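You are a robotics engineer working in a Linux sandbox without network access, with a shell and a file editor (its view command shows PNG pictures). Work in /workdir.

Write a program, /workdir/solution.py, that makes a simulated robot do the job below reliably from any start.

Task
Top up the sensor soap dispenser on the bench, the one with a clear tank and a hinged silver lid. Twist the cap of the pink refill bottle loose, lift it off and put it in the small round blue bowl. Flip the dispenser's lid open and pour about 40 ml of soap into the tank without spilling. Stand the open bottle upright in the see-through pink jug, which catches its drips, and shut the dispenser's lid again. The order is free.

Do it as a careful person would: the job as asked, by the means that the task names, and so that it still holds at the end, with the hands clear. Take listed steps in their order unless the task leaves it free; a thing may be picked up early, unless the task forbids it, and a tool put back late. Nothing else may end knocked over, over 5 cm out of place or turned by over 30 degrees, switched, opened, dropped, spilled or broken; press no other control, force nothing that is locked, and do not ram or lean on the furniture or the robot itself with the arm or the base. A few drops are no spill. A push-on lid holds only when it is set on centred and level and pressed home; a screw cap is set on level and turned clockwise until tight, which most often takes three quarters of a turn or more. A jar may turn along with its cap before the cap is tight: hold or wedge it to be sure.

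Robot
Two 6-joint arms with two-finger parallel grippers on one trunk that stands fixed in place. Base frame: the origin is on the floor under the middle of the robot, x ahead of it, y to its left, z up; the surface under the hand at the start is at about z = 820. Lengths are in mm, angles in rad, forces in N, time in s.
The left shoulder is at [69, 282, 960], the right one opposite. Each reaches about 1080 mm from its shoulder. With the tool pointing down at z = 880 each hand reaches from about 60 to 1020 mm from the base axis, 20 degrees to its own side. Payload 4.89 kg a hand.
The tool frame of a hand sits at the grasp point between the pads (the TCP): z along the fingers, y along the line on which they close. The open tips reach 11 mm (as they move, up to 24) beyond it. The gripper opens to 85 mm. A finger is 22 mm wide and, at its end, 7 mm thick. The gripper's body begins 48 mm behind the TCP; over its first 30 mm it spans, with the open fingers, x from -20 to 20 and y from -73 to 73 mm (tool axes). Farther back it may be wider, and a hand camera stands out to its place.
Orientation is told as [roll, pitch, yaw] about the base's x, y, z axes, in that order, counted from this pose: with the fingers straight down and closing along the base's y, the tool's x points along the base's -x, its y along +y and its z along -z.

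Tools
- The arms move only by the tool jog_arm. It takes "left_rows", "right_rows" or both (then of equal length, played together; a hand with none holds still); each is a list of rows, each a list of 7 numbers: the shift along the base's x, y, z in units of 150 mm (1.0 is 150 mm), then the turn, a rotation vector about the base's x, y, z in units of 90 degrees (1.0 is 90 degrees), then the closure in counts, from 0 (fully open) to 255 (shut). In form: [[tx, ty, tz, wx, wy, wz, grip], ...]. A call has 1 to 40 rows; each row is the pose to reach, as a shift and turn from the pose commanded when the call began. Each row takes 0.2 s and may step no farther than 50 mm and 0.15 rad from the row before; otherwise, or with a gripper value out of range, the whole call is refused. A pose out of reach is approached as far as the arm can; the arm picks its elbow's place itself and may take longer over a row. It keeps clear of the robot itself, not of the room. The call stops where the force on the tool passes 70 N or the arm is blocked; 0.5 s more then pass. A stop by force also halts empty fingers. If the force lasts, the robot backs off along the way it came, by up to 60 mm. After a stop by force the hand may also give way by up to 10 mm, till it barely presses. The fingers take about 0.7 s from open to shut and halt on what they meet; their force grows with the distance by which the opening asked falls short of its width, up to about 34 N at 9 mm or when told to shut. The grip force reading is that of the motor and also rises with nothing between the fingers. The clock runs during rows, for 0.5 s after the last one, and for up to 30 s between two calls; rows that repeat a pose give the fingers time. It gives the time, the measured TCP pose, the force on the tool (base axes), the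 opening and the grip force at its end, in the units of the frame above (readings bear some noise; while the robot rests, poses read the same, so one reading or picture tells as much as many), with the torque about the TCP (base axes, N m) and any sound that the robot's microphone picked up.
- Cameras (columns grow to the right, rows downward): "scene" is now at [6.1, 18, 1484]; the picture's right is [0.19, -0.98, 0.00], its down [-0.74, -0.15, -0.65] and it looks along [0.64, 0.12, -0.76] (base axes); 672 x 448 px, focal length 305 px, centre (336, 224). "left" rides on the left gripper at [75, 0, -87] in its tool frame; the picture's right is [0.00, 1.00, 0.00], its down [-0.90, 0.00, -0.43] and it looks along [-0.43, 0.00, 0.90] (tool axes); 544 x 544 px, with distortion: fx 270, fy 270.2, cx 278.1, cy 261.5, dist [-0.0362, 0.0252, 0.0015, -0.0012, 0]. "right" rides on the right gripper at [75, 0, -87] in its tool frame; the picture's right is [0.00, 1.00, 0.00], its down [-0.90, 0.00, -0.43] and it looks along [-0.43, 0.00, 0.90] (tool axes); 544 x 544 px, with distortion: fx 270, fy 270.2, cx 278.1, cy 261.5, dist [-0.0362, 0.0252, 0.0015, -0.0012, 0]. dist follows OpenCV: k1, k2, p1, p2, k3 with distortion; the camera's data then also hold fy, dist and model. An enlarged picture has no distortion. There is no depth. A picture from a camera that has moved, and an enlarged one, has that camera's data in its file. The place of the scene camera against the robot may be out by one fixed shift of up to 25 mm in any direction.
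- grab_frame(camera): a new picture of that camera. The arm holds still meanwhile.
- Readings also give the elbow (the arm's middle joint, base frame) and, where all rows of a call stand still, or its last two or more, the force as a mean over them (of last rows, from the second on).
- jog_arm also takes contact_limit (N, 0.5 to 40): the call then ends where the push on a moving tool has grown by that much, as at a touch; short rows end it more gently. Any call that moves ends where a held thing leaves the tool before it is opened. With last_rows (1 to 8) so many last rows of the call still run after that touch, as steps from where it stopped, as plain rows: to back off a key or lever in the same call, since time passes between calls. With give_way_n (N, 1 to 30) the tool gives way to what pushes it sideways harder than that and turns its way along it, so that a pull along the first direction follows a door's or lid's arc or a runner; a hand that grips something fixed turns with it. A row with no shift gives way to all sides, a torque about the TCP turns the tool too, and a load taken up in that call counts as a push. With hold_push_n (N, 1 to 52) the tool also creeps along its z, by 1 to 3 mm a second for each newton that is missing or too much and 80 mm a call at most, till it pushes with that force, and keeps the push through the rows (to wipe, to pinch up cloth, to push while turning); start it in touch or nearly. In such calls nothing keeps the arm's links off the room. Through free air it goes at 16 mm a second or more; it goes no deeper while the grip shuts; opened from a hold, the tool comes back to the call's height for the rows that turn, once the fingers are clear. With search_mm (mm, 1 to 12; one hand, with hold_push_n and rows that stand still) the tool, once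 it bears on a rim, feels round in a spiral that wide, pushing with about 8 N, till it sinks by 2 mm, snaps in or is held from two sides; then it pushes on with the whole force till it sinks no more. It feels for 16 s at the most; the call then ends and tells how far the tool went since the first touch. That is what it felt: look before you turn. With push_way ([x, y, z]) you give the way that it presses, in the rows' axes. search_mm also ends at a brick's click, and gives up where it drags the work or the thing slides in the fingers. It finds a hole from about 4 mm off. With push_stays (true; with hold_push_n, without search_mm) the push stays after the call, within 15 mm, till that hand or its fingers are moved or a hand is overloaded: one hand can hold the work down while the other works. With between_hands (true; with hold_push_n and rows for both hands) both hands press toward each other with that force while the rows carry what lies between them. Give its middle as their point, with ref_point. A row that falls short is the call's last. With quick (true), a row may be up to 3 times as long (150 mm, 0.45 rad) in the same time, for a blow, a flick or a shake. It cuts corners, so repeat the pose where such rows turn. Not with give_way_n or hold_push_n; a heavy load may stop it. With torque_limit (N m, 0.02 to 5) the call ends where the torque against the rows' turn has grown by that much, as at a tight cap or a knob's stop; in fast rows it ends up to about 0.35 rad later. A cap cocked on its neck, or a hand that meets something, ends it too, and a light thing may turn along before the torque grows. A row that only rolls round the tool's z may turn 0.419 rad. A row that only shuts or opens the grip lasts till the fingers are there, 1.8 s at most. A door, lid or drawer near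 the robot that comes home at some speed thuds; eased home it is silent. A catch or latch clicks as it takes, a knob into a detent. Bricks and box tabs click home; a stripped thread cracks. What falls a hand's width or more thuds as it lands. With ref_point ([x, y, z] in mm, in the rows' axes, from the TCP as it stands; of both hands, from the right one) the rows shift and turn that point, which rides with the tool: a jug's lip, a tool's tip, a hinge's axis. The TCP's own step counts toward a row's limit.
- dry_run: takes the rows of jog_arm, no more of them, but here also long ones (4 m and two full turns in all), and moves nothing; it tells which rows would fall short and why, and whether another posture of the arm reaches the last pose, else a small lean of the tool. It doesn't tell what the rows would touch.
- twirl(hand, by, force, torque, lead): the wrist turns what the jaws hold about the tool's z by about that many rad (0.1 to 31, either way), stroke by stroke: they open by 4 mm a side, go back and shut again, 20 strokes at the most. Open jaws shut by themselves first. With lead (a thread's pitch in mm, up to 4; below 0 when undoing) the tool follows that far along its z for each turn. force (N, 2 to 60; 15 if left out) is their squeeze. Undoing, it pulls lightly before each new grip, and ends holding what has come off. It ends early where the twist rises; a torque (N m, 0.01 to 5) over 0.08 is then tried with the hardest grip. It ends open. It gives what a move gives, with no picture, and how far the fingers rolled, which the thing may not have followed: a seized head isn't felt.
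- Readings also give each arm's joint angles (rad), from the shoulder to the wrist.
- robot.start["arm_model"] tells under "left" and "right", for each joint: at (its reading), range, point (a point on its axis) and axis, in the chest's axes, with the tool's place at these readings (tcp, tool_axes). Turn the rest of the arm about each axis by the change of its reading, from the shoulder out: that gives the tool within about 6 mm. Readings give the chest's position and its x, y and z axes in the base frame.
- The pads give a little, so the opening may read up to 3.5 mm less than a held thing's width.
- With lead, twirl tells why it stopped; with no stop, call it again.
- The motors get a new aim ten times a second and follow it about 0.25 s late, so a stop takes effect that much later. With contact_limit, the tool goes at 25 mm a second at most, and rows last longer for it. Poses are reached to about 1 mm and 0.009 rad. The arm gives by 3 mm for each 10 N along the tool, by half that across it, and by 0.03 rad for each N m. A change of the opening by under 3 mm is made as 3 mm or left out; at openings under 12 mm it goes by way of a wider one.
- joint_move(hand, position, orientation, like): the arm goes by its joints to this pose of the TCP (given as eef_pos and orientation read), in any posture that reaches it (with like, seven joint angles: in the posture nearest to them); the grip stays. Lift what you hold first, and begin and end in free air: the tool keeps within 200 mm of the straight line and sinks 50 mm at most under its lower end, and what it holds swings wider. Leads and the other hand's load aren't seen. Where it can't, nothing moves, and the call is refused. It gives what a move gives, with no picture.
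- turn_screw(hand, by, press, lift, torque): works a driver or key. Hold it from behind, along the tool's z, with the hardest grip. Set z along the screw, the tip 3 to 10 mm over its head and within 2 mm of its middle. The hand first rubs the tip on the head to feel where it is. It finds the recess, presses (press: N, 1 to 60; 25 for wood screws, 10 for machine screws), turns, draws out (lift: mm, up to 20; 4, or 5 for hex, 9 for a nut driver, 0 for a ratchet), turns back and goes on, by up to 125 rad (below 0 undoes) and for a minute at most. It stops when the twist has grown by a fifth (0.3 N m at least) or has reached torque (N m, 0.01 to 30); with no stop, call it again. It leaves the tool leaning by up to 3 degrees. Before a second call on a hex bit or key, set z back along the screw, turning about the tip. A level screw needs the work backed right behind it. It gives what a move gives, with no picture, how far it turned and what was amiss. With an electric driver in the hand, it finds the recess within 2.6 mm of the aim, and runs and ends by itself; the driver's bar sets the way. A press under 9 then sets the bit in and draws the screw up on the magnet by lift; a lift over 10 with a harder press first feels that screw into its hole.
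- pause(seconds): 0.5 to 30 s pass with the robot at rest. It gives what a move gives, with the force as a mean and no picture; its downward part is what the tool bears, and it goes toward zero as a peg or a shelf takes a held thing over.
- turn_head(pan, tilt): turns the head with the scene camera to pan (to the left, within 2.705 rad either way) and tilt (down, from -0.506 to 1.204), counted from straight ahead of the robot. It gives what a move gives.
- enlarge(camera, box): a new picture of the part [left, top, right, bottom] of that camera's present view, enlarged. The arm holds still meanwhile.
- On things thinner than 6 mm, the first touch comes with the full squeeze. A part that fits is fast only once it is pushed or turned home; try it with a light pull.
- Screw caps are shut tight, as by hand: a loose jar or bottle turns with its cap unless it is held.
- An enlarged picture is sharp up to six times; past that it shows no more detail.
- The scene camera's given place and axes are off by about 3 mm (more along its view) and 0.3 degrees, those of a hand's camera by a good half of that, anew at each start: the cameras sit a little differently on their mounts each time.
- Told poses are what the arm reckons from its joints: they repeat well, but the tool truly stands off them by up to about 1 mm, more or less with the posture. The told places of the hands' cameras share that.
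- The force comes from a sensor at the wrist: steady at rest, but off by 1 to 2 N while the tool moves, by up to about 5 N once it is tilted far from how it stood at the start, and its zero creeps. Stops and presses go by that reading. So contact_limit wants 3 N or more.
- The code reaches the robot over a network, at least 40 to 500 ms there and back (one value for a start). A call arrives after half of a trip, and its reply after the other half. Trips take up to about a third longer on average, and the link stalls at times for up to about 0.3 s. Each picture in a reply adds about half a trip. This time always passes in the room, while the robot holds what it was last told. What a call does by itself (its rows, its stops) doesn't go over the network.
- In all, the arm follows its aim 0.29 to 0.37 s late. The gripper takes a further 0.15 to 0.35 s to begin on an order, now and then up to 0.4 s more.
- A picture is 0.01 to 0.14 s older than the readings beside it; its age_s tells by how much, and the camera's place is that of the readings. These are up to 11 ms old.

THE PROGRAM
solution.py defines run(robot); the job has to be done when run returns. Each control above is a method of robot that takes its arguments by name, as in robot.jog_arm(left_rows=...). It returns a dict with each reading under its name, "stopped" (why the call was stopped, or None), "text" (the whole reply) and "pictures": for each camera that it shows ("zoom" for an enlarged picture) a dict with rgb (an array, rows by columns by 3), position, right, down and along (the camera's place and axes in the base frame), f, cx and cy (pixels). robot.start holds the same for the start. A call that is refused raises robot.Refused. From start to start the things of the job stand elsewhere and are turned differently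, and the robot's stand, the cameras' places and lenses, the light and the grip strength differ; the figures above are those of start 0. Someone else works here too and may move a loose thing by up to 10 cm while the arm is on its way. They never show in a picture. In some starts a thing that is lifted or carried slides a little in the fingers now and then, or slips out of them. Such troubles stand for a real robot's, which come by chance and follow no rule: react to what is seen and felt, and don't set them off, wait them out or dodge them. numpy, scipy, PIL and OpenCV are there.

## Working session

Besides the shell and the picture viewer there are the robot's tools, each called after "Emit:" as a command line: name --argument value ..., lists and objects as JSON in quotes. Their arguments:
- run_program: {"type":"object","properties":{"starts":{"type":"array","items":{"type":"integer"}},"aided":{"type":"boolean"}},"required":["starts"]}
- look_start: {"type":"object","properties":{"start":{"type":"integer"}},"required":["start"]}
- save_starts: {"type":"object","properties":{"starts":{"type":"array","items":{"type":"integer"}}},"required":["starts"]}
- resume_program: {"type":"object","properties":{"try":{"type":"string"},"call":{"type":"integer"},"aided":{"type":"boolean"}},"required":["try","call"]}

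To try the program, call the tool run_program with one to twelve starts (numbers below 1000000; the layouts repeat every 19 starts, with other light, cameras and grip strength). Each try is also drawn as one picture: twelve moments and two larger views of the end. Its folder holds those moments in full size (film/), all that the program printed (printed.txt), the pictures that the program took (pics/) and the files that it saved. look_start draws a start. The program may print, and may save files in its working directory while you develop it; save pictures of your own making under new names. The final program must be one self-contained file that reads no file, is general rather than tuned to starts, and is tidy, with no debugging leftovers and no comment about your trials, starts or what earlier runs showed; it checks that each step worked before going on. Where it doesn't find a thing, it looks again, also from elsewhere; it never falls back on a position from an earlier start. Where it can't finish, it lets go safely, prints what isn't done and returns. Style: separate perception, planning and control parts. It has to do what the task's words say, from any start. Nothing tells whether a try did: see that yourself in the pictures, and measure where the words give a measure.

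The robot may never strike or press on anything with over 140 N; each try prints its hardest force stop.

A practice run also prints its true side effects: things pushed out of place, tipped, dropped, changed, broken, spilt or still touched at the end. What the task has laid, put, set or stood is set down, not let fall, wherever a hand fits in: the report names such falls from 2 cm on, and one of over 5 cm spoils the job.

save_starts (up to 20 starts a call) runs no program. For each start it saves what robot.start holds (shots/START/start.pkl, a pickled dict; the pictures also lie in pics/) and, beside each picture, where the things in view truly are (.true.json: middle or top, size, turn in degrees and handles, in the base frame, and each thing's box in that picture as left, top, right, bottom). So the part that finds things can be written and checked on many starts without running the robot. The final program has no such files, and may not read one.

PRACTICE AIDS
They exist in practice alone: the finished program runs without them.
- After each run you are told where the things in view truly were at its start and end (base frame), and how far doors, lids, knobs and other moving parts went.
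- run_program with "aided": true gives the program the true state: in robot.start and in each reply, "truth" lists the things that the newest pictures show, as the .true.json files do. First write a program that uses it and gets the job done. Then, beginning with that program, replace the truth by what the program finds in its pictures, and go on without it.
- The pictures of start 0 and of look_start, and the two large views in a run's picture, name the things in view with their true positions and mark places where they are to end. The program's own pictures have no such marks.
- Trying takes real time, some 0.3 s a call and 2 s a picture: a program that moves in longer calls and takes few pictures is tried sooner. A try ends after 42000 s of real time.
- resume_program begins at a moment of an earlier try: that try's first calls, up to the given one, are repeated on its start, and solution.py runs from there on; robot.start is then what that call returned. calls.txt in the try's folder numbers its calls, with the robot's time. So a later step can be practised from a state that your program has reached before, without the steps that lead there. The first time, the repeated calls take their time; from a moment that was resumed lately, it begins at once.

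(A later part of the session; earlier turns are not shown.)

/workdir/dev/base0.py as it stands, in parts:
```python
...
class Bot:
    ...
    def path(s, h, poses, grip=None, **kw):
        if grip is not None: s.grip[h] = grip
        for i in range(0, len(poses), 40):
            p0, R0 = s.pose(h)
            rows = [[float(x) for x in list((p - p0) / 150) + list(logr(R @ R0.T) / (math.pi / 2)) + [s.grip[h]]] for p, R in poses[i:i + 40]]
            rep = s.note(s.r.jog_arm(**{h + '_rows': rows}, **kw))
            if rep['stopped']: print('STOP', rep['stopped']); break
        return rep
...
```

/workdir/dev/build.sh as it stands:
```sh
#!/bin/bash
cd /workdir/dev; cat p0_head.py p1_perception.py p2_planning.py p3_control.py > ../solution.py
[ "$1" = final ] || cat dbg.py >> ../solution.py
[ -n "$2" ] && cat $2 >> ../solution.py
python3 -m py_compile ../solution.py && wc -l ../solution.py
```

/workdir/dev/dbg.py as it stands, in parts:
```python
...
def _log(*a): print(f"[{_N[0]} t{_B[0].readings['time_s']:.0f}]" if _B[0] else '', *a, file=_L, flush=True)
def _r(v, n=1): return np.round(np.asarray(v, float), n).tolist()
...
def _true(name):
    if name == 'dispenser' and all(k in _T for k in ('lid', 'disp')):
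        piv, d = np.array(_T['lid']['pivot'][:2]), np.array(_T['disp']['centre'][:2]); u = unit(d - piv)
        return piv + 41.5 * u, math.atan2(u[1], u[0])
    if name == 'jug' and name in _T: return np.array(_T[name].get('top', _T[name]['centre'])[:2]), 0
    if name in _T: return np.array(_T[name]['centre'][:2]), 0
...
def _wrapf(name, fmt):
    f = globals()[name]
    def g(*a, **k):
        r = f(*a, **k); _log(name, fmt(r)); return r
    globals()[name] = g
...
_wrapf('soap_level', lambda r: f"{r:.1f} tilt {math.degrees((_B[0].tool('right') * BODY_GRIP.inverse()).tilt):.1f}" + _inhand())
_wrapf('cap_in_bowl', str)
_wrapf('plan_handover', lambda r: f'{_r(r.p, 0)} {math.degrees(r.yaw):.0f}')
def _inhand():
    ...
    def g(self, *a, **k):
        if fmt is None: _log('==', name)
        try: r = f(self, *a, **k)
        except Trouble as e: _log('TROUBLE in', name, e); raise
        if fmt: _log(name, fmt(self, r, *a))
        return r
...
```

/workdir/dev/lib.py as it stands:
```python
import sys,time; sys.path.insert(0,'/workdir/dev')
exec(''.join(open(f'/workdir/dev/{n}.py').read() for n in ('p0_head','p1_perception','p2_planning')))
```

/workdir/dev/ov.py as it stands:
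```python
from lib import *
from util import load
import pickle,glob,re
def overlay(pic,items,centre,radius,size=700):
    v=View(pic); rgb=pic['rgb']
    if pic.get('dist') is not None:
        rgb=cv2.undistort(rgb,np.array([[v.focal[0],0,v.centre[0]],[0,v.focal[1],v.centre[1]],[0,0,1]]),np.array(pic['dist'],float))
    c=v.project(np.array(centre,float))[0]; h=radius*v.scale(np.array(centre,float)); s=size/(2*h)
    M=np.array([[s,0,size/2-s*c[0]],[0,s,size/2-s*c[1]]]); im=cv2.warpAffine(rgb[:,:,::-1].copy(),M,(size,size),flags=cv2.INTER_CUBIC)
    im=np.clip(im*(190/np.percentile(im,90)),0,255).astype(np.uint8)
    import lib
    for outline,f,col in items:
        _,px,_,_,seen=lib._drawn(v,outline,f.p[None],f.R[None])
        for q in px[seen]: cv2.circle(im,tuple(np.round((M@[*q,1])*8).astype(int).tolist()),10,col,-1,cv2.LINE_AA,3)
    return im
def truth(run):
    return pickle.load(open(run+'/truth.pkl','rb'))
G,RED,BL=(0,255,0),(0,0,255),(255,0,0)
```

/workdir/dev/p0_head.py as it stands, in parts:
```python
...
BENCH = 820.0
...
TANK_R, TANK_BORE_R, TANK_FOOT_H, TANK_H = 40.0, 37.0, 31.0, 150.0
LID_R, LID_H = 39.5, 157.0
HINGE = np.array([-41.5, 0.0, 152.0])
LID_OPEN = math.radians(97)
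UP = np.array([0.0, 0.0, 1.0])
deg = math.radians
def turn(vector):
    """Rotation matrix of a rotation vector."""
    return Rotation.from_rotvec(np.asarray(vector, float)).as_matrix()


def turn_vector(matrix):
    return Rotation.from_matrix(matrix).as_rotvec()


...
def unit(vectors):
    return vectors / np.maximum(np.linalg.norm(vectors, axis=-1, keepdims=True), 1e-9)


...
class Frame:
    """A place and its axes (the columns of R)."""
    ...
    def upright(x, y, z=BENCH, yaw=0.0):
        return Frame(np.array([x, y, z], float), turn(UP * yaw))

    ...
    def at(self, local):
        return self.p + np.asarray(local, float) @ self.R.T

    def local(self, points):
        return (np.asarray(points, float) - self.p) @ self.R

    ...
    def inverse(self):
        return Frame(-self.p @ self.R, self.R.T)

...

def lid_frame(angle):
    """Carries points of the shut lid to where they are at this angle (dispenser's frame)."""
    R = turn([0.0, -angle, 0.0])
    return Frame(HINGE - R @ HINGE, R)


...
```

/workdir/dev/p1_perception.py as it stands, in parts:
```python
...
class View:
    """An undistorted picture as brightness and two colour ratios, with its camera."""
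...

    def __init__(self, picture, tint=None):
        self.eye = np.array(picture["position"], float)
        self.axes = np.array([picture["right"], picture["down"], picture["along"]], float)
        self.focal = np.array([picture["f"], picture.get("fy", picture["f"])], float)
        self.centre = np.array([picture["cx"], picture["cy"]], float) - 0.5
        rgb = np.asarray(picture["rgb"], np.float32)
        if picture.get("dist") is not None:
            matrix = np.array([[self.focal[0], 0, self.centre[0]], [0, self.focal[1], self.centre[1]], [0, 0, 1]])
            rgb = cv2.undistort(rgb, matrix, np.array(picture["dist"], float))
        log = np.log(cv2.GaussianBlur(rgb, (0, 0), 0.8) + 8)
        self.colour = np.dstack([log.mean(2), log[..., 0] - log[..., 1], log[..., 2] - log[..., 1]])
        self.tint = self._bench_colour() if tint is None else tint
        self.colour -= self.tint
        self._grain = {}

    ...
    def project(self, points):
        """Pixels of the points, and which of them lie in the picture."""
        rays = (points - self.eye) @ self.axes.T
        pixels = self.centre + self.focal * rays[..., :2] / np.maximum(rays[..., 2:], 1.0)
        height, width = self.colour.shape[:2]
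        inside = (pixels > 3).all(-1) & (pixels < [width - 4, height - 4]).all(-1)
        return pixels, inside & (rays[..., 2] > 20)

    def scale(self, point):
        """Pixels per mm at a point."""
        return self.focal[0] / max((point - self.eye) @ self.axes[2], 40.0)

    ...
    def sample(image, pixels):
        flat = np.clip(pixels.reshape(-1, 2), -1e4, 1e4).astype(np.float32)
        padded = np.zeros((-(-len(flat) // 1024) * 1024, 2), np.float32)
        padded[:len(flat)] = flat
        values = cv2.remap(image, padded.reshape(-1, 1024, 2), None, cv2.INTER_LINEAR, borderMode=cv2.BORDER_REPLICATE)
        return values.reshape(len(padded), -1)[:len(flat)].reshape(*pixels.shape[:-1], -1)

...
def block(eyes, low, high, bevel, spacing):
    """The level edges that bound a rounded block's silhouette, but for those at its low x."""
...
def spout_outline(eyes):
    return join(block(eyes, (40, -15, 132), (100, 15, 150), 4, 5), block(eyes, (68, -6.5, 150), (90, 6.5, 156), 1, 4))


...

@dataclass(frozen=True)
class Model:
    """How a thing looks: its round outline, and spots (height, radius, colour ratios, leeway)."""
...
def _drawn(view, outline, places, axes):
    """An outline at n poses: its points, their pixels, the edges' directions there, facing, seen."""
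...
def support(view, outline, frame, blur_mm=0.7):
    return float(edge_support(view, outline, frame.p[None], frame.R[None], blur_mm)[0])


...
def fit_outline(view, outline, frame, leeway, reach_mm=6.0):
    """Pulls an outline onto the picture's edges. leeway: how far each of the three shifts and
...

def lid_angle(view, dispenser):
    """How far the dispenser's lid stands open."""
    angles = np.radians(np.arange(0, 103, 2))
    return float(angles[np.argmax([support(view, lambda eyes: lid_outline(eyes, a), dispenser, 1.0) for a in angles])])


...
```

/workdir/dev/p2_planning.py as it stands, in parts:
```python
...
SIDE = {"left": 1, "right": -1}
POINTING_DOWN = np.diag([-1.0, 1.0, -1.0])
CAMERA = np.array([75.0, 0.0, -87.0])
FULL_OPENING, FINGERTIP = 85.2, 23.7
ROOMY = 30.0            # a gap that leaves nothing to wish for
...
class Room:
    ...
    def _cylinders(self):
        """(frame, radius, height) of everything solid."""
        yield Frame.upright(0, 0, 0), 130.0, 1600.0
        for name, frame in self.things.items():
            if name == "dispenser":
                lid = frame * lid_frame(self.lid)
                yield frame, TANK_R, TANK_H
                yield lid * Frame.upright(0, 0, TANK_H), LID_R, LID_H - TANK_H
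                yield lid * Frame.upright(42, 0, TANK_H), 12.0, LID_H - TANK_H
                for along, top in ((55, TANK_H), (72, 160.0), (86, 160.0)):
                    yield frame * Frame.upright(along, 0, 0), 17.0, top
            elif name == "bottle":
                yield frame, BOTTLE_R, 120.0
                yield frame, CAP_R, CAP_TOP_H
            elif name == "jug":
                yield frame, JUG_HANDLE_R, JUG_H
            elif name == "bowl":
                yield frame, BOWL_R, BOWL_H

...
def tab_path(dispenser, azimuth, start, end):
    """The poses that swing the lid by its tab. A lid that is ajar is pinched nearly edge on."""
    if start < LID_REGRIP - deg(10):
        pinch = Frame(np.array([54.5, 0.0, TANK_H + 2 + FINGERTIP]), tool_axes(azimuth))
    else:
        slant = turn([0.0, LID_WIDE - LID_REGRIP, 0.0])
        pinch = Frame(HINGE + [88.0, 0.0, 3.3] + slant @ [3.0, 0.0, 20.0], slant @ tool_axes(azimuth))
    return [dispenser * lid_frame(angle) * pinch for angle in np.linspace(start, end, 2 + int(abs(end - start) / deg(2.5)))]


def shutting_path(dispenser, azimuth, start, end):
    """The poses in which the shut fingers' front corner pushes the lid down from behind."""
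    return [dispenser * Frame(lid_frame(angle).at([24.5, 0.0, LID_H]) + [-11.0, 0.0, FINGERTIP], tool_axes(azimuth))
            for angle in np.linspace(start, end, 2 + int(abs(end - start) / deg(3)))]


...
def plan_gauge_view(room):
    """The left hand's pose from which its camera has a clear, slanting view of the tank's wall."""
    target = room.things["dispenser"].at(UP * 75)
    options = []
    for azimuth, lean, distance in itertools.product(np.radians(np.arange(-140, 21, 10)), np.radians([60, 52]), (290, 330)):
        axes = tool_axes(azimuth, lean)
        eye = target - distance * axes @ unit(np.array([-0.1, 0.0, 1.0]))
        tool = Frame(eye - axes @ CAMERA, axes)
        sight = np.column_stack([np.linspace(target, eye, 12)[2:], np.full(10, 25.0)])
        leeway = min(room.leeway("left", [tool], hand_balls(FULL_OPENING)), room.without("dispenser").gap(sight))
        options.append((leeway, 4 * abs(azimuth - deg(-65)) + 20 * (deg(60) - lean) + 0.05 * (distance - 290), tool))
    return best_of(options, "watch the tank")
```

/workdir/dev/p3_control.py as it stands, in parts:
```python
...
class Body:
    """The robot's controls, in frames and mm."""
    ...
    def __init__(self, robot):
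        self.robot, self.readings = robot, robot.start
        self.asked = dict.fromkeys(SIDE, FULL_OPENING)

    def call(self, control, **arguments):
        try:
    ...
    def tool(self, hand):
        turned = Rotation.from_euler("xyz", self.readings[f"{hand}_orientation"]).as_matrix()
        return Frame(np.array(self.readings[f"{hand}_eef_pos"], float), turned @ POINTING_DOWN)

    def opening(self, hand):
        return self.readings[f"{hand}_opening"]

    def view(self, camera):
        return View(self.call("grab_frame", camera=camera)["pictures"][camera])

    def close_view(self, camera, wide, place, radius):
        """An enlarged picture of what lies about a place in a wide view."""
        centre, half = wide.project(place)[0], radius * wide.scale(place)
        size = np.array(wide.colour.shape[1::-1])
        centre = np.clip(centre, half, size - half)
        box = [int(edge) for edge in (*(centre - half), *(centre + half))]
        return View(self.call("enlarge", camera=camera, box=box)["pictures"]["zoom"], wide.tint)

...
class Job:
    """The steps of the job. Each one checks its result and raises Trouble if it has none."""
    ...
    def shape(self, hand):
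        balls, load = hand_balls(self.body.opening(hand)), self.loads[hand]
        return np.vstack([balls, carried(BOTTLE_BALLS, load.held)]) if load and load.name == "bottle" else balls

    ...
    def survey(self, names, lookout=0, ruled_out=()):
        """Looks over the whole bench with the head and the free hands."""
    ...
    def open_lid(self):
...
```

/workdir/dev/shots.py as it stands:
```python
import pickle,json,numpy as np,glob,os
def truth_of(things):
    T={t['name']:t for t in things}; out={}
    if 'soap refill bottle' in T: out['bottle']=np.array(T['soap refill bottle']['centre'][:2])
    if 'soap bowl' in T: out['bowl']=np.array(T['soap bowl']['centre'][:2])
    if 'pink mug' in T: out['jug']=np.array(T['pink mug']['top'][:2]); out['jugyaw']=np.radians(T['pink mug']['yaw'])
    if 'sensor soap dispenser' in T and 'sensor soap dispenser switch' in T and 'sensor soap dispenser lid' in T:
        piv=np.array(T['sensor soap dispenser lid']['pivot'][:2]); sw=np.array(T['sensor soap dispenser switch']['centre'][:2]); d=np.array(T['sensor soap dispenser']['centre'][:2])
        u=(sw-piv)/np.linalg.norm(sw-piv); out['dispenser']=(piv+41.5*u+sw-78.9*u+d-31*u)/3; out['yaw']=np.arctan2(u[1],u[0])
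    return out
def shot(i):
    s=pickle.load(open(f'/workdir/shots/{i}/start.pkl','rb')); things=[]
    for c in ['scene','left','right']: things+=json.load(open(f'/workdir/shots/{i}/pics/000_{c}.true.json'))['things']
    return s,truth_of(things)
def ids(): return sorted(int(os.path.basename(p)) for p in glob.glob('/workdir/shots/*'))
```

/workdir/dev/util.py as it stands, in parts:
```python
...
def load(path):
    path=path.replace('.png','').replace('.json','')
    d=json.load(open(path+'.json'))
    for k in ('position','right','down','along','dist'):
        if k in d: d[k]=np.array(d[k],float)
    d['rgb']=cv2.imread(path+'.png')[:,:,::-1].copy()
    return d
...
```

View /workdir/v/a.png

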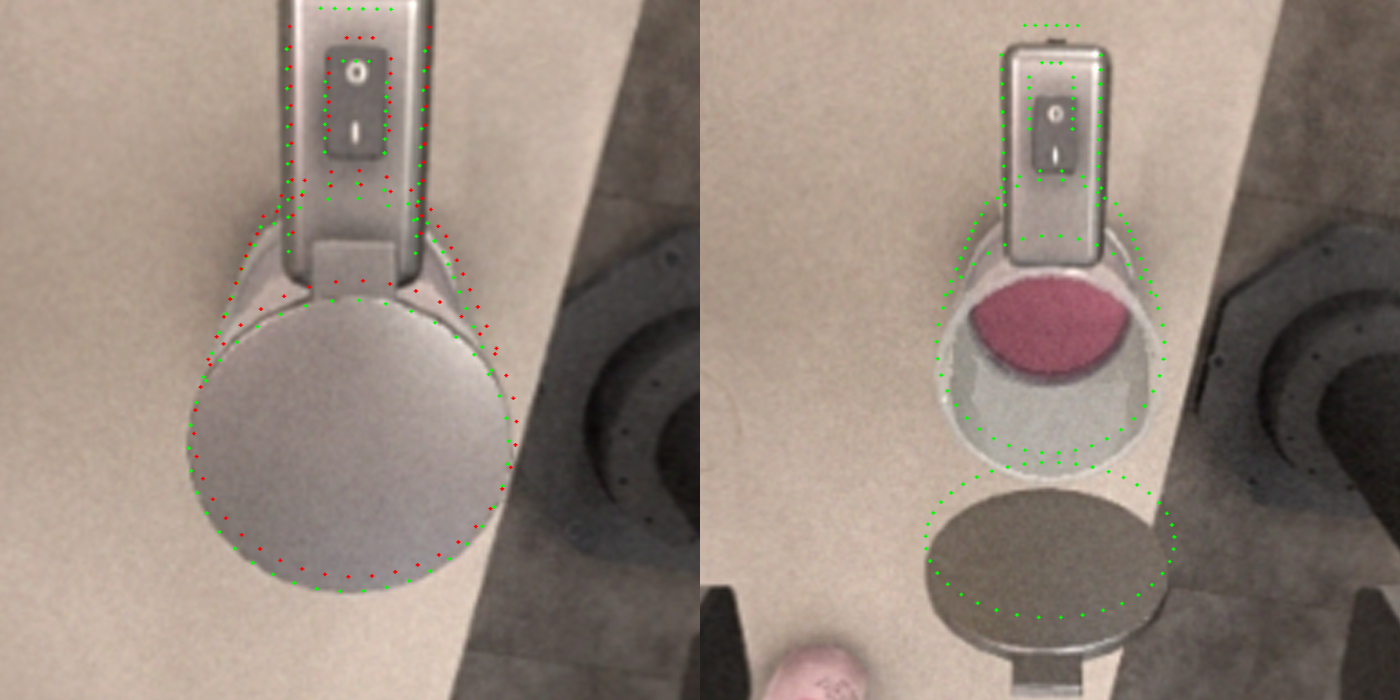

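```bash
cd /workdir/dev; python3 - <<'E'
from ov import *
from shots import *
ims=[];
for i in ids():
    s,T=shot(i)
    for h in ('left','right'):
        p=s['pictures'][h]; v=View(p)
        R=Rotation.from_euler('xyz',s[h+'_orientation']).as_matrix()@POINTING_DOWN; tool=Frame(np.array(s[h+'_eef_pos']),R)
        if i<5: print(i,h,np.round(tool.local(p['position']),1),np.round(R.T@p['along'],3),round(p['f'],1),round(p['cx'],1),round(p['cy'],1),np.round(p['dist'],3),s[h+'_opening'])
        K=np.array([[v.focal[0],0,v.centre[0]],[0,v.focal[1],v.centre[1]],[0,0,1]])
        K2=np.array([[270,0,271.5],[0,270,271.5],[0,0,1.]])
        im=cv2.undistort(p['rgb'],K,np.array(p['dist'],float),None,K2); ims.append(im[:,:,::-1])
A=np.array(ims,np.float32); A/=np.percentile(A[:,:250].reshape(len(A),-1),80,axis=1)[:,None,None,None]
m=np.clip(np.sqrt(A.mean(0))*230,0,255).astype(np.uint8)
e=np.zeros_like(m)
for im in A:
    d=(cv2.GaussianBlur(im.mean(2),(0,0),1)<0.33).astype(np.uint8); g=cv2.morphologyEx(d,cv2.MORPH_GRADIENT,np.ones((2,2),np.uint8)); e=cv2.add(e,np.dstack([g*40]*3))
one=np.clip(np.sqrt(A[3])*230,0,255).astype(np.uint8)
cv2.imwrite('../v/a.png',cv2.resize(np.vstack([np.hstack([m[270:],e[270:]]),np.hstack([one[270:],np.clip(np.sqrt(A[10])*230,0,255).astype(np.uint8)[270:]])]),None,fx=1.5,fy=1.5,interpolation=cv2.INTER_CUBIC))
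E
```

```text
0 left [ 75.3  -0.5 -87.6] [-0.429  0.     0.903] 270.0 278.1 261.5 [-0.036  0.025  0.002 -0.001  0.   ] 85.2
0 right [ 74.8   0.1 -86.8] [-0.43  -0.     0.903] 270.0 278.1 261.5 [-0.036  0.025  0.002 -0.001  0.   ] 85.2
1 left [ 75.5  -0.8 -87.7] [-0.431  0.001  0.902] 270.0 278.1 261.5 [-0.036  0.025  0.002 -0.001  0.   ] 85.1
1 right [ 75.2  -0.1 -87.1] [-0.432 -0.     0.902] 270.0 278.1 261.5 [-0.036  0.025  0.002 -0.001  0.   ] 85.1
2 left [ 74.4  -0.1 -87.8] [-0.429 -0.001  0.903] 270.0 278.1 261.5 [-0.036  0.025  0.002 -0.001  0.   ] 85.3
2 right [ 74.7   0.1 -86.9] [-0.43  -0.002  0.903] 270.0 278.1 261.5 [-0.036  0.025  0.002 -0.001  0.   ] 85.3
3 left [ 75.1  -0.4 -87.6] [-0.43  -0.002  0.903] 270.0 278.1 261.5 [-0.036  0.025  0.002 -0.001  0.   ] 85.1
3 right [ 74.7  -0.1 -87.2] [-0.43  -0.001  0.903] 270.0 278.1 261.5 [-0.036  0.025  0.002 -0.001  0.   ] 85.1
4 left [ 74.5  -0.1 -87.8] [-0.429 -0.     0.903] 270.0 278.1 261.5 [-0.036  0.025  0.002 -0.001  0.   ] 85.1
4 right [ 74.9   0.1 -87. ] [-0.43   0.     0.903] 270.0 278.1 261.5 [-0.036  0.025  0.002 -0.001  0.   ] 85.1
```

View /workdir/v/a.png

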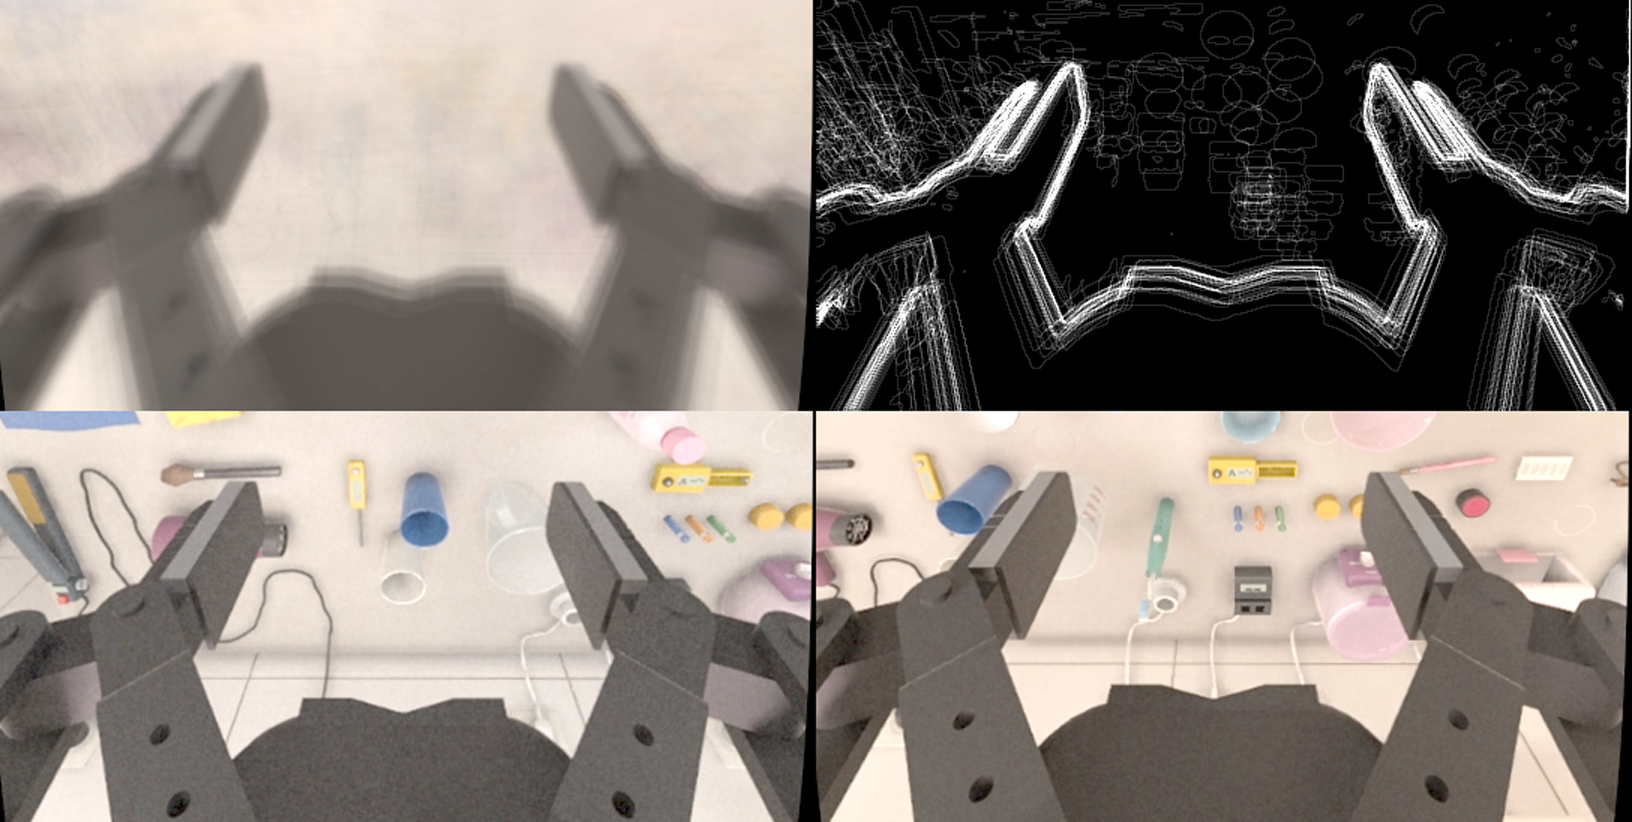

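```bash
cd /workdir/dev; cat > t_mount.py <<'E'
from ov import *
from shots import *
import lib
from scipy.optimize import least_squares
a=math.atan2(0.4305,0.9026)
MOUNT=Frame(np.array([75,0,-87.]),np.array([[0,1,0],[-math.cos(a),0,-math.sin(a)],[-math.sin(a),0,math.cos(a)]]).T)
def ray(px,py): return MOUNT.R@np.array([(px/1.5-271.5)/270,(py/1.5+270-271.5)/270,1])
def onx(px,py,x): r=ray(px,py); return MOUNT.p+r*(x-75)/r[0]
SEG=np.array([[(9,42.6,10.7),(-9,42.6,10.7)],[(-11,42.6,7),(-11,42.6,-23)],[(11,43.8,10.7),(11,48.5,10.7)],
  [onx(610,240,18),onx(578,310,18)],[onx(455,275,22),onx(495,275,22)],[onx(515,290,22),onx(555,315,22)]],float)
print(np.round(SEG,1).tolist())
def pts(SEG,n=6):
    S=np.concatenate([SEG,SEG*[1,-1,1]]); sh=(np.arange(n)+.5)/n
    P=(S[:,:1]+sh[:,None]*(S[:,1:]-S[:,:1])).reshape(-1,3); D=np.repeat(unit(S[:,1]-S[:,0]),n,0)
    return P,D
def outl(SEG):
    P,D=pts(SEG); P,D=MOUNT.local(P),D@MOUNT.R
    return lambda eyes:(P[None],D[None],np.ones((1,len(P)),bool))
views=[]
for i in ids():
    s,T=shot(i)
    for h in ('left','right'): views.append((i,h,s['pictures'][h],View(s['pictures'][h])))
def measure(v,f,SEG):
    _,px,al,_,_=(x[0] for x in lib._drawn(v,outl(SEG),f.p[None],f.R[None])); n=al[:,::-1]*[1,-1]; st=np.arange(-4,4.01,.1)
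    pr=np.exp(v.sample(v.colour,px[:,None]+st[:,None]*n[:,None])[...,0]); g=np.abs(ndimage.gaussian_filter1d(pr,5,axis=1,order=1))
    return px+st[g.argmax(1)][:,None]*n,n
for it in range(4):
    fits=[]
    for i,h,p,v in views:
        C=Frame(v.eye,v.axes.T); f,sh=fit_outline(v,outl(SEG),C,(2,2,3,.003,.003,.003),4.0); fits.append((C,f,sh))
    M=[measure(v,f,SEG) for (_,_,_,v),(C,f,sh) in zip(views,fits)]
    D=np.array([[*(C.inverse()*f).p,*turn_vector((C.inverse()*f).R)] for C,f,_ in fits])
    print('mean',D.mean(0).round(3),'std',D.std(0).round(3),'share',np.round([min(x[2] for x in fits),np.mean([x[2] for x in fits])],2))
    S0=SEG.copy()
    def res(x):
        S=S0+x[:SEG.size].reshape(SEG.shape); d=x[SEG.size:].reshape(-1,6); P=MOUNT.local(pts(S)[0]); out=[]
        for (_,_,_,v),(C,_,_),(m,n),dd in zip(views,fits,M,d):
            out.append(((v.project((C*Frame(dd[:3],turn(dd[3:]))).at(P))[0]-m)*n).sum(1)/0.4)
        return np.concatenate(out+[(x[:SEG.size].reshape(SEG.shape)/np.array([.3,.3,.3,3,3,3])[:,None,None]).ravel(),(d/[2,2,3,.003,.003,.003]).ravel(),d.mean(0)/[.05,.05,.05,.0002,.0002,.0002]])
    r=least_squares(res,np.concatenate([np.zeros(SEG.size),D.ravel()]),loss='soft_l1',x_scale='jac',max_nfev=12)
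    SEG=S0+r.x[:SEG.size].reshape(SEG.shape); print('median resid px',np.median(np.abs(r.fun[:72*len(views)]))*.4)
print(np.round(SEG,1).tolist())
pickle.dump(SEG,open('seg.pkl','wb'))
print([ (i,h[0],np.round((C.inverse()*f).p,1).tolist()) for (i,h,_,_),(C,f,_) in zip(views,fits)][:6])
cv2.imwrite('../v/a.png',np.hstack([overlay(views[k][2],[(outl(SEG),fits[k][1],G),(outl(SEG),fits[k][0],RED)],fits[k][0].at([0,40,100]),60) for k in (3,10)]))
E
time python3 t_mount.py
```

```text
[[[9.0, 42.6, 10.7], [-9.0, 42.6, 10.7]], [[-11.0, 42.6, 7.0], [-11.0, 42.6, -23.0]], [[11.0, 43.8, 10.7], [11.0, 48.5, 10.7]], [[18.0, 29.7, -48.4], [18.0, 21.5, -57.6]], [[22.0, 6.0, -55.7], [22.0, 11.1, -55.7]], [[22.0, 13.2, -57.5], [22.0, 17.1, -60.2]]]
mean [ 0.086 -0.49  -0.61  -0.     0.     0.   ] std [8.640e-01 7.180e-01 1.378e+00 0.000e+00 1.000e-03 0.000e+00] share [0.39 0.6 ]
median resid px 0.18164487322468473
mean [ 0.124 -0.223 -0.459 -0.    -0.     0.   ] std [8.010e-01 8.580e-01 1.383e+00 0.000e+00 1.000e-03 0.000e+00] share [0.31 0.58]
median resid px 0.17843193336043042
mean [ 0.082  0.012 -0.233 -0.    -0.     0.   ] std [8.33e-01 8.09e-01 1.34e+00 1.00e-03 1.00e-03 1.00e-03] share [0.31 0.78]
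median resid px 0.13320559240247146
mean [ 0.144  0.081  0.082 -0.    -0.     0.   ] std [8.140e-01 9.380e-01 1.326e+00 1.000e-03 1.000e-03 0.000e+00] share [0.28 0.76]
median resid px 0.15905416339836
[[[9.0, 42.3, 10.5], [-9.0, 42.4, 10.6]], [[-10.6, 42.4, 7.0], [-10.4, 42.2, -22.9]], [[8.9, 43.9, 10.4], [9.0, 48.6, 10.4]], [[19.2, 27.8, -50.8], [21.7, 21.9, -58.1]], [[12.3, 3.8, -50.4], [18.3, 10.1, -52.7]], [[13.0, 14.6, -51.8], [12.8, 18.6, -54.2]]]
[(0, 'l', [0.4, -0.8, 0.2]), (0, 'r', [-2.1, 0.8, 0.7]), (1, 'l', [0.1, -0.2, 1.5]), (1, 'r', [-0.6, 1.2, -0.9]), (2, 'l', [0.2, -0.0, 1.2]), (2, 'r', [-0.1, -0.2, -0.7])]
real	0m19.663s
user	0m27.950s
sys	0m0.339s
```

View /workdir/v/a.png

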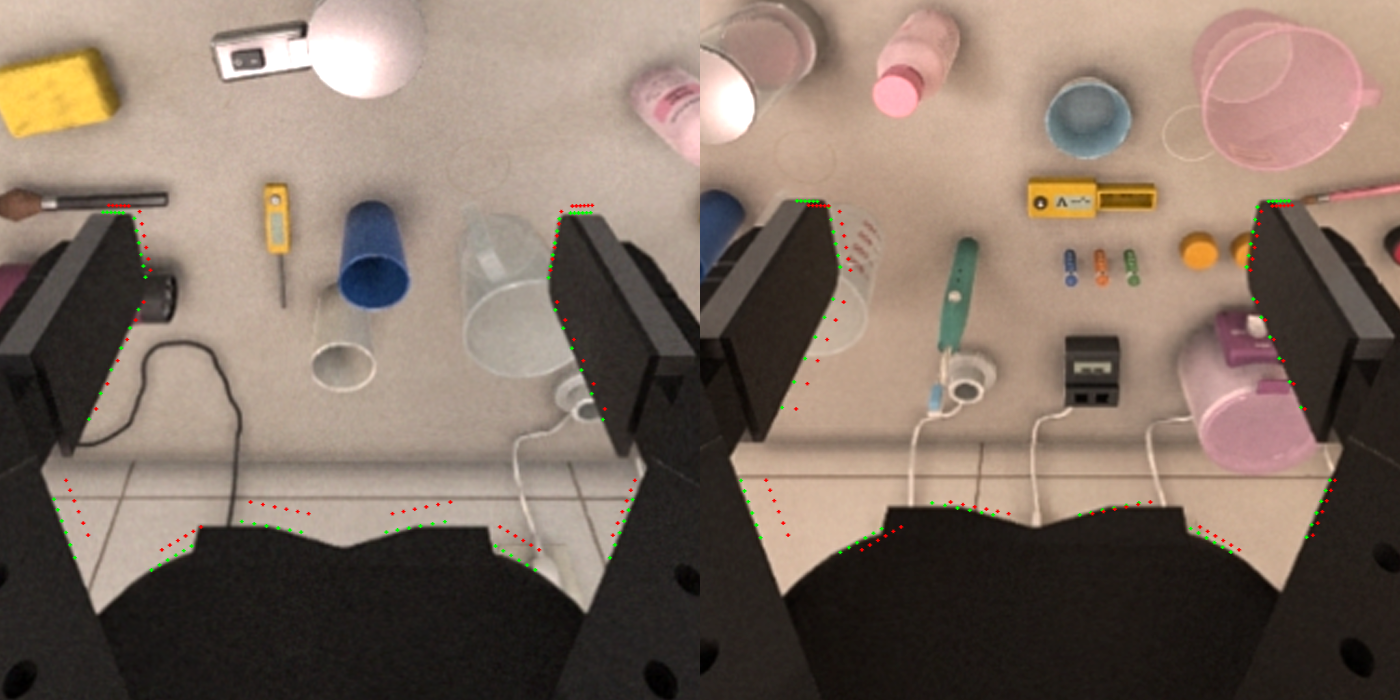

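```bash
cd /workdir/dev; cat > t_bias.py <<'E'
from ov import *
from shots import *
a=math.atan2(0.4305,0.9026)
MOUNT=Frame(np.array([75,0,-87.]),np.array([[0,1,0],[-math.cos(a),0,-math.sin(a)],[-math.sin(a),0,math.cos(a)]]).T)
SEG=pickle.load(open('seg.pkl','rb'))
def pts(SEG,n=6):
    S=np.concatenate([SEG,SEG*[1,-1,1]]); sh=(np.arange(n)+.5)/n
    return (S[:,:1]+sh[:,None]*(S[:,1:]-S[:,:1])).reshape(-1,3),np.repeat(unit(S[:,1]-S[:,0]),n,0)
P,D=pts(SEG); P,D=MOUNT.local(P),D@MOUNT.R
outl=lambda eyes:(P[None],D[None],np.ones((1,len(P)),bool))
E={}
for i in ids():
    s,T=shot(i)
    for h in ('left','right'):
        v=View(s['pictures'][h])
        for cal in (0,1):
            if cal:
                C=Frame(v.eye,v.axes.T); f,sh=fit_outline(v,outl,C,(2,2,3,.003,.003,.003),4.0); C2=C*f.inverse()*C; v.eye,v.axes=C2.p,C2.R.T
            for n,o in (('bottle',cap_outline),('bowl',bowl_outline),('jug',jug_outline),('dispenser',shut_dispenser_outline)):
                if n not in T: continue
                f0=Frame.upright(*T[n],BENCH,T['yaw'] if n=='dispenser' else 0); px,ins=v.project(f0.at(UP*130))
                if not ins or px[1]>300 or px[1]<40 or abs(px[0]-272)>200: continue
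                f,sh=fit_outline(v,o,f0,(10,10,0,0,0,.1 if n=='dispenser' else 0),8)
                if support(v,o,f)>0.4: E.setdefault((n,cal,h),[]).append([*(f.p-f0.p)[:2],*f0.local(f.p)[:2]])
for k in sorted(E): e=np.array(E[k]); print(k,len(e),'mean xy,uv',np.median(e,0).round(1),'std',e.std(0).round(1))
E
python3 t_bias.py; python3 - <<'E'
import json
for t in json.load(open('/workdir/shots/1/pics/000_right.true.json'))['things']:
    if 'dispenser' in t['name']: print(t)
E
```

```text
('bottle', 0, 'left') 13 mean xy,uv [ 0.2 -1.4  0.2 -1.4] std [1.5 1.5 1.5 1.5]
('bottle', 0, 'right') 7 mean xy,uv [ 0.6 -0.2  0.6 -0.2] std [2.9 1.5 2.9 1.5]
('bottle', 1, 'left') 13 mean xy,uv [ 0.7 -0.8  0.7 -0.8] std [0.7 1.1 0.7 1.1]
('bottle', 1, 'right') 7 mean xy,uv [ 0.5 -0.7  0.5 -0.7] std [2.  1.2 2.  1.2]
('bowl', 0, 'left') 17 mean xy,uv [-0.2 -0.1 -0.2 -0.1] std [1.4 1.9 1.4 1.9]
('bowl', 0, 'right') 2 mean xy,uv [-1.5 -0.5 -1.5 -0.5] std [2.8 1.6 2.8 1.6]
('bowl', 1, 'left') 17 mean xy,uv [-0.5  0.2 -0.5  0.2] std [1.1 1.3 1.1 1.3]
('bowl', 1, 'right') 3 mean xy,uv [-0.  -0.1 -0.  -0.1] std [1.  1.2 1.  1.2]
('dispenser', 0, 'left') 4 mean xy,uv [-0.1 -1.1  0.2  1.1] std [0.6 2.9 2.3 1.7]
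('dispenser', 0, 'right') 18 mean xy,uv [ 0.8  0.  -1.5 -0.6] std [2.  1.6 1.6 1.7]
('dispenser', 1, 'left') 4 mean xy,uv [ 0.8 -0.8 -1.   0.8] std [1.  1.3 1.  1.1]
('dispenser', 1, 'right') 18 mean xy,uv [ 0.5 -0.1 -1.4 -0.3] std [1.2 1.4 0.9 1. ]
('jug', 0, 'left') 11 mean xy,uv [1.3 0.5 1.3 0.5] std [2.  1.2 2.  1.2]
('jug', 1, 'left') 11 mean xy,uv [1.  1.2 1.  1.2] std [1.6 0.7 1.6 0.7]
{'name': 'sensor soap dispenser lid', 'centre': [515.0, -294.0, 975.0], 'handles': [[523.0, -339.0, 975.0]], 'moves': 'turns', 'axis': [-0.99, -0.16, 0.0], 'pivot': [509.0, -253.0, 972.0], 'now': -0.0, 'shut_open': [0.0, 100.0], 'box': [249, 198, 313, 253]}
{'name': 'sensor soap dispenser', 'centre': [520.0, -325.0, 895.0], 'size': [80.0, 146.0, 150.0], 'yaw': 9.0, 'tilt': 0, 'foot_top_z': [820.0, 970.0], 'box': [213, 181, 311, 246]}
{'name': 'sensor soap dispenser switch', 'centre': [528.0, -371.0, 973.0], 'handles': [[527.0, -366.0, 978.0]], 'moves': 'turns', 'axis': [-0.99, -0.16, 0.0], 'pivot': [528.0, -371.0, 971.0], 'now': -0.0, 'shut_open': [0.0, 24.0], 'box': [223, 230, 239, 240]}
```

```bash
cd /workdir/dev; python3 - <<'E'
def sub(p,*pairs):
    s=open(p).read()
    for a,b in pairs:
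        assert s.count(a)==1,(p,a,s.count(a)); s=s.replace(a,b)
    open(p,'w').write(s)
sub('p0_head.py',("[-41.5, 0.0, 152.0]","[-40.0, 0.0, 152.0]"),
("def lid_frame(angle)",'''# A hand's camera (right, down, along) in its tool frame.
CAMERA = Frame(np.array([75.0, 0.0, -87.0]), turn([0.0, deg(-25.5), 0.0]) @ turn(UP * deg(90)))


def lid_frame(angle)'''))
sub('p1_perception.py',
('''    def __init__(self, picture, tint=None):
        self.eye = np.array(picture["position"], float)
        self.axes = np.array([picture["right"], picture["down"], picture["along"]], float)
''','''    def __init__(self, picture, mount_error=None, tint=None):
        camera = Frame(np.array(picture["position"], float), np.array([picture[k] for k in ("right", "down", "along")]).T)
        self.camera = camera if mount_error is None else camera * mount_error
        self.eye = self.camera.p
'''),
("rays = (points - self.eye) @ self.axes.T","rays = self.camera.local(points)"),
("max((point - self.eye) @ self.axes[2], 40.0)","max(self.camera.local(point)[2], 40.0)"),
("block(eyes, (40, -15, 132), (100, 15, 150), 4, 5), block(eyes, (68, -6.5, 150), (90, 6.5, 156), 1, 4)","block(eyes, (41, -15, 132), (102, 15, 150), 4, 5), block(eyes, (70, -6.5, 150), (92, 6.5, 156), 1, 4)"),
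('''@dataclass(frozen=True)
class Model:''','''def gripper_outline(_):
    """Edges of the wide open gripper, in the frame of its own camera."""
    edges = np.array([[(9, 42.4, 10.6), (-9, 42.4, 10.6)], [(-10.5, 42.3, 7), (-10.5, 42.3, -23)],
                      [(9, 43.9, 10.4), (9, 48.6, 10.4)], [(19.2, 27.8, -50.8), (21.7, 21.9, -58.1)],
                      [(13.0, 14.6, -51.8), (12.8, 18.6, -54.2)]])
    edges = CAMERA.local(np.concatenate([edges, edges * [1, -1, 1]]))
    points = np.linspace(edges[:, 0], edges[:, 1], 8)[1:-1].reshape(1, -1, 3)
    return points, np.tile(unit(edges[:, 1] - edges[:, 0]), (1, 6, 1)), np.ones(points.shape[:2], bool)


@dataclass(frozen=True)
class Model:'''),
('''def lid_angle(''','''def mount_error(view):
    """How a hand's camera sits off its told place, judged by where it shows the open gripper."""
    apparent, share = fit_outline(view, gripper_outline, view.camera, (1.5, 1.5, 2, 0.002, 0.002, 0.002), 4.0)
    return apparent.inverse() * view.camera if share > 0.4 else None


def lid_angle('''))
sub('p2_planning.py',("CAMERA = np.array([75.0, 0.0, -87.0])\n",""),("axes @ CAMERA,","axes @ CAMERA.p,"),
("np.array([54.5, 0.0,","np.array([55.5, 0.0,"),("[24.5, 0.0, LID_H]","[26.0, 0.0, LID_H]"),("Frame.upright(42, 0, TANK_H)","Frame.upright(43, 0, TANK_H)"),
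("((55, TANK_H), (72, 160.0), (86, 160.0))","((55, TANK_H), (74, 160.0), (88, 160.0))"))
sub('p3_control.py',
('''        self.asked = dict.fromkeys(SIDE, FULL_OPENING)
''','''        self.asked = dict.fromkeys(SIDE, FULL_OPENING)
        self.mount_errors = {}
'''),
('''        return View(self.call("grab_frame", camera=camera)["pictures"][camera])
''','''        picture = self.call("grab_frame", camera=camera)["pictures"][camera]
        if camera in SIDE and self.mount_errors.get(camera) is None and self.opening(camera) > FULL_OPENING - 0.6:
            self.mount_errors[camera] = mount_error(View(picture))
        return View(picture, self.mount_errors.get(camera))
'''),
('''        return View(self.call("enlarge", camera=camera, box=box)["pictures"]["zoom"], wide.tint)''',
'''        picture = self.call("enlarge", camera=camera, box=box)["pictures"]["zoom"]
        return View(picture, self.mount_errors.get(camera), wide.tint)'''))
sub('dbg.py',("return piv + 41.5 * u","return piv + 40 * u"),("_wrapf('cap_in_bowl', str)","_wrapf('cap_in_bowl', str)\n_wrapf('mount_error', lambda r: r and _r(r.p))"))
sub('shots.py',("(piv+41.5*u+sw-78.9*u+d-31*u)/3","(piv+40*u+sw-80.4*u+d-32.5*u)/3"))
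open('sub.py','w').write('''def sub(p,*pairs):
    s=open(p).read()
    for a,b in pairs:
        assert s.count(a)==1,(p,a,s.count(a)); s=s.replace(a,b)
    open(p,'w').write(s)
''')
E
python3 - <<'E'
import os; os.chdir('/workdir/dev')
import sys; sys.path.insert(0,'.')
from lib import *
from shots import *
print(CAMERA.R.T.round(3))
out=[]
for i in ids():
    s,T=shot(i)
    for h in ('left','right'):
        v=View(s['pictures'][h]); f,sh=fit_outline(v,gripper_outline,v.camera,(1.5,1.5,2,.002,.002,.002),4.0); out.append([*(v.camera.inverse()*f).p,sh])
out=np.array(out); print(out.mean(0).round(2),out.std(0).round(2),np.sort(out[:,3]).round(2))
E
cat > x1.py <<'E'
_g=Body.grip
def _g2(self,h,o):
    r=_g(self,h,o); self.call('grab_frame',camera='scene'); _log('   lid',_T['lid']['now'],'disp',_T['disp']['centre']); return r
Body.grip=_g2
def run(robot):
    job=Job(robot); job.survey(["dispenser","bottle","bowl","jug"])
    try: job.open_lid()
    except Trouble as t: print(t)
E
./build.sh dev x1.py
```

```text
[[ 0.     1.     0.   ]
 [-0.903  0.    -0.431]
 [-0.431  0.     0.903]]
[ 0.11  0.15 -0.11  0.77] [0.92 1.   1.39 0.06] [0.54 0.67 0.71 0.71 0.72 0.73 0.73 0.74 0.74 0.75 0.75 0.75 0.75 0.76
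 0.76 0.76 0.76 0.78 0.78 0.78 0.78 0.78 0.78 0.78 0.79 0.8  0.8  0.81
 0.81 0.81 0.82 0.82 0.82 0.83 0.83 0.84 0.85 0.85]
1234 ../solution.py
```

Emit:
run_program --starts '[1,4,6]' --aided true

```text
start 1: the program ran to its end; ended at 57 s after 28 calls; force stops 0; side effects: none; picture: runs/014_start1/film.png
truly, at the start (base frame, mm): soap refill bottle middle [614.0, -4.0, 894.0], turned -53.0 degrees; soap bowl middle [530.0, 173.0, 840.0], turned -11.0 degrees; sensor soap dispenser lid middle [515.0, -294.0, 975.0], turned to -0.0 degrees (shut 0.0, open 100.0); sensor soap dispenser middle [520.0, -325.0, 895.0], turned 9.0 degrees; pink mug top [573.0, 383.0, 824.0], turned -29.0 degrees; sensor soap dispenser switch middle [528.0, -371.0, 973.0], turned to -0.0 degrees (shut 0.0, open 24.0); soap refill bottle cap middle [614.0, -4.0, 961.0], turned -53.0 degrees
truly, at the end (base frame, mm): soap refill bottle middle [614.0, -4.0, 894.0], turned -53.0 degrees; soap bowl middle [530.0, 173.0, 840.0], turned -11.0 degrees; sensor soap dispenser lid middle [507.0, -242.0, 1013.0], turned to 99.0 degrees (shut 0.0, open 100.0); sensor soap dispenser middle [520.0, -323.0, 895.0], turned 9.0 degrees; pink mug top [573.0, 383.0, 824.0], turned -29.0 degrees; sensor soap dispenser switch middle [528.0, -370.0, 973.0], turned to -0.0 degrees (shut 0.0, open 24.0); water mug middle [589.0, 374.0, 877.0], turned -29.0 degrees
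truly, parts that move: sensor soap dispenser lid turns from 0 (shut) to 100 (open) degrees: -0 at the start, -0 to 99.1 on the way, 99 at the end; sensor soap dispenser switch turns from 0 (shut) to 24 (open) degrees: -0 at the start, -0 to -0 on the way, -0 at the end; bath thermometer button slides from 0 (shut) to 2 (open) mm: -0 at the start, -0 to -0 on the way, -0 at the end; make-up drawer slides from 0 (shut) to 495 (open) mm: 0 at the start, 0 to 0 on the way, 0 at the end; electric toothbrush button slides from 0 (shut) to 2 (open) mm: -0 at the start, -0 to -0 on the way, -0 at the end

start 4: the program ran to its end; ended at 61 s after 27 calls; force stops 0; side effects: none; picture: runs/014_start4/film.png
truly, at the start (base frame, mm): soap refill bottle middle [508.0, -131.0, 894.0], turned 126.0 degrees; soap bowl middle [444.0, 65.0, 840.0], turned 39.0 degrees; sensor soap dispenser lid middle [561.0, -457.0, 975.0], turned to -0.0 degrees (shut 0.0, open 100.0); sensor soap dispenser middle [552.0, -427.0, 895.0], turned -164.0 degrees; soap refill bottle cap middle [508.0, -131.0, 961.0], turned 126.0 degrees; sensor soap dispenser switch middle [539.0, -382.0, 973.0], turned to -0.0 degrees (shut 0.0, open 24.0)
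truly, at the end (base frame, mm): soap refill bottle middle [508.0, -131.0, 894.0], turned 126.0 degrees; soap bowl middle [444.0, 65.0, 840.0], turned 39.0 degrees; sensor soap dispenser lid middle [574.0, -506.0, 1013.0], turned to 97.2 degrees (shut 0.0, open 100.0); sensor soap dispenser middle [553.0, -428.0, 895.0], turned -165.0 degrees; pink mug top [501.0, 361.0, 824.0], turned 46.0 degrees; sensor soap dispenser switch middle [541.0, -382.0, 973.0], turned to -0.0 degrees (shut 0.0, open 24.0); sponge middle [560.0, -580.0, 838.0]; bath thermometer button middle [681.0, -380.0, 834.0], slid to -0.0 (shut 0.0, open 2.0); soap refill bottle cap middle [508.0, -131.0, 961.0], turned 126.0 degrees; bath thermometer middle [751.0, -380.0, 826.0], turned 0.0 degrees; tumbler middle [720.0, -280.0, 868.0], turned -90.0 degrees; powder brush middle [685.0, -579.0, 837.0], turned -90.0 degrees; water mug middle [513.0, 374.0, 877.0], turned 46.0 degrees; tumbler middle [830.0, -310.0, 868.0], turned -90.0 degrees; hair dryer middle [844.0, -590.0, 860.0], turned 90.0 degrees
truly, parts that move: sensor soap dispenser lid turns from 0 (shut) to 100 (open) degrees: -0 at the start, -0 to 97.2 on the way, 97.2 at the end; sensor soap dispenser switch turns from 0 (shut) to 24 (open) degrees: -0 at the start, -0 to -0 on the way, -0 at the end; bath thermometer button slides from 0 (shut) to 2 (open) mm: -0 at the start, -0 to -0 on the way, -0 at the end
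the lid is not open

start 6: the program ran to its end; ended at 54 s after 28 calls; force stops 0; side effects: none; picture: runs/014_start6/film.png
truly, at the start (base frame, mm): soap refill bottle middle [435.0, -121.0, 894.0], turned -151.0 degrees; soap bowl middle [441.0, 194.0, 840.0], turned -21.0 degrees; sensor soap dispenser lid middle [470.0, -339.0, 975.0], turned to -0.0 degrees (shut 0.0, open 100.0); sensor soap dispenser middle [441.0, -329.0, 895.0], turned -109.0 degrees; pink mug top [503.0, 417.0, 824.0], turned -129.0 degrees; soap refill bottle cap middle [435.0, -121.0, 961.0], turned -151.0 degrees; sensor soap dispenser switch middle [396.0, -314.0, 973.0], turned to -0.0 degrees (shut 0.0, open 24.0); sponge middle [560.0, -580.0, 838.0]; bath thermometer button middle [681.0, -380.0, 834.0], slid to -0.0 (shut 0.0, open 2.0); powder brush middle [685.0, -579.0, 837.0], turned -90.0 degrees; bath thermometer middle [751.0, -380.0, 826.0], turned 0.0 degrees; tumbler middle [720.0, -280.0, 868.0], turned -90.0 degrees
truly, at the end (base frame, mm): soap refill bottle middle [435.0, -121.0, 894.0], turned -151.0 degrees; soap bowl middle [441.0, 194.0, 840.0], turned -21.0 degrees; sensor soap dispenser lid middle [519.0, -357.0, 1013.0], turned to 97.9 degrees (shut 0.0, open 100.0); sensor soap dispenser middle [442.0, -329.0, 895.0], turned -110.0 degrees; pink mug top [503.0, 417.0, 824.0], turned -129.0 degrees; sensor soap dispenser switch middle [398.0, -313.0, 973.0], turned to -0.0 degrees (shut 0.0, open 24.0); soap refill bottle cap middle [435.0, -121.0, 961.0], turned -151.0 degrees; water mug middle [492.0, 403.0, 877.0], turned -129.0 degrees
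truly, parts that move: sensor soap dispenser lid turns from 0 (shut) to 100 (open) degrees: -0 at the start, -0 to 98 on the way, 97.9 at the end; sensor soap dispenser switch turns from 0 (shut) to 24 (open) degrees: -0 at the start, -0 to -0 on the way, -0 at the end; bath thermometer button slides from 0 (shut) to 2 (open) mm: -0 at the start, -0 to -0 on the way, -0 at the end; make-up drawer slides from 0 (shut) to 495 (open) mm: 0 at the start, 0 to 0 on the way, 0 at the end
```

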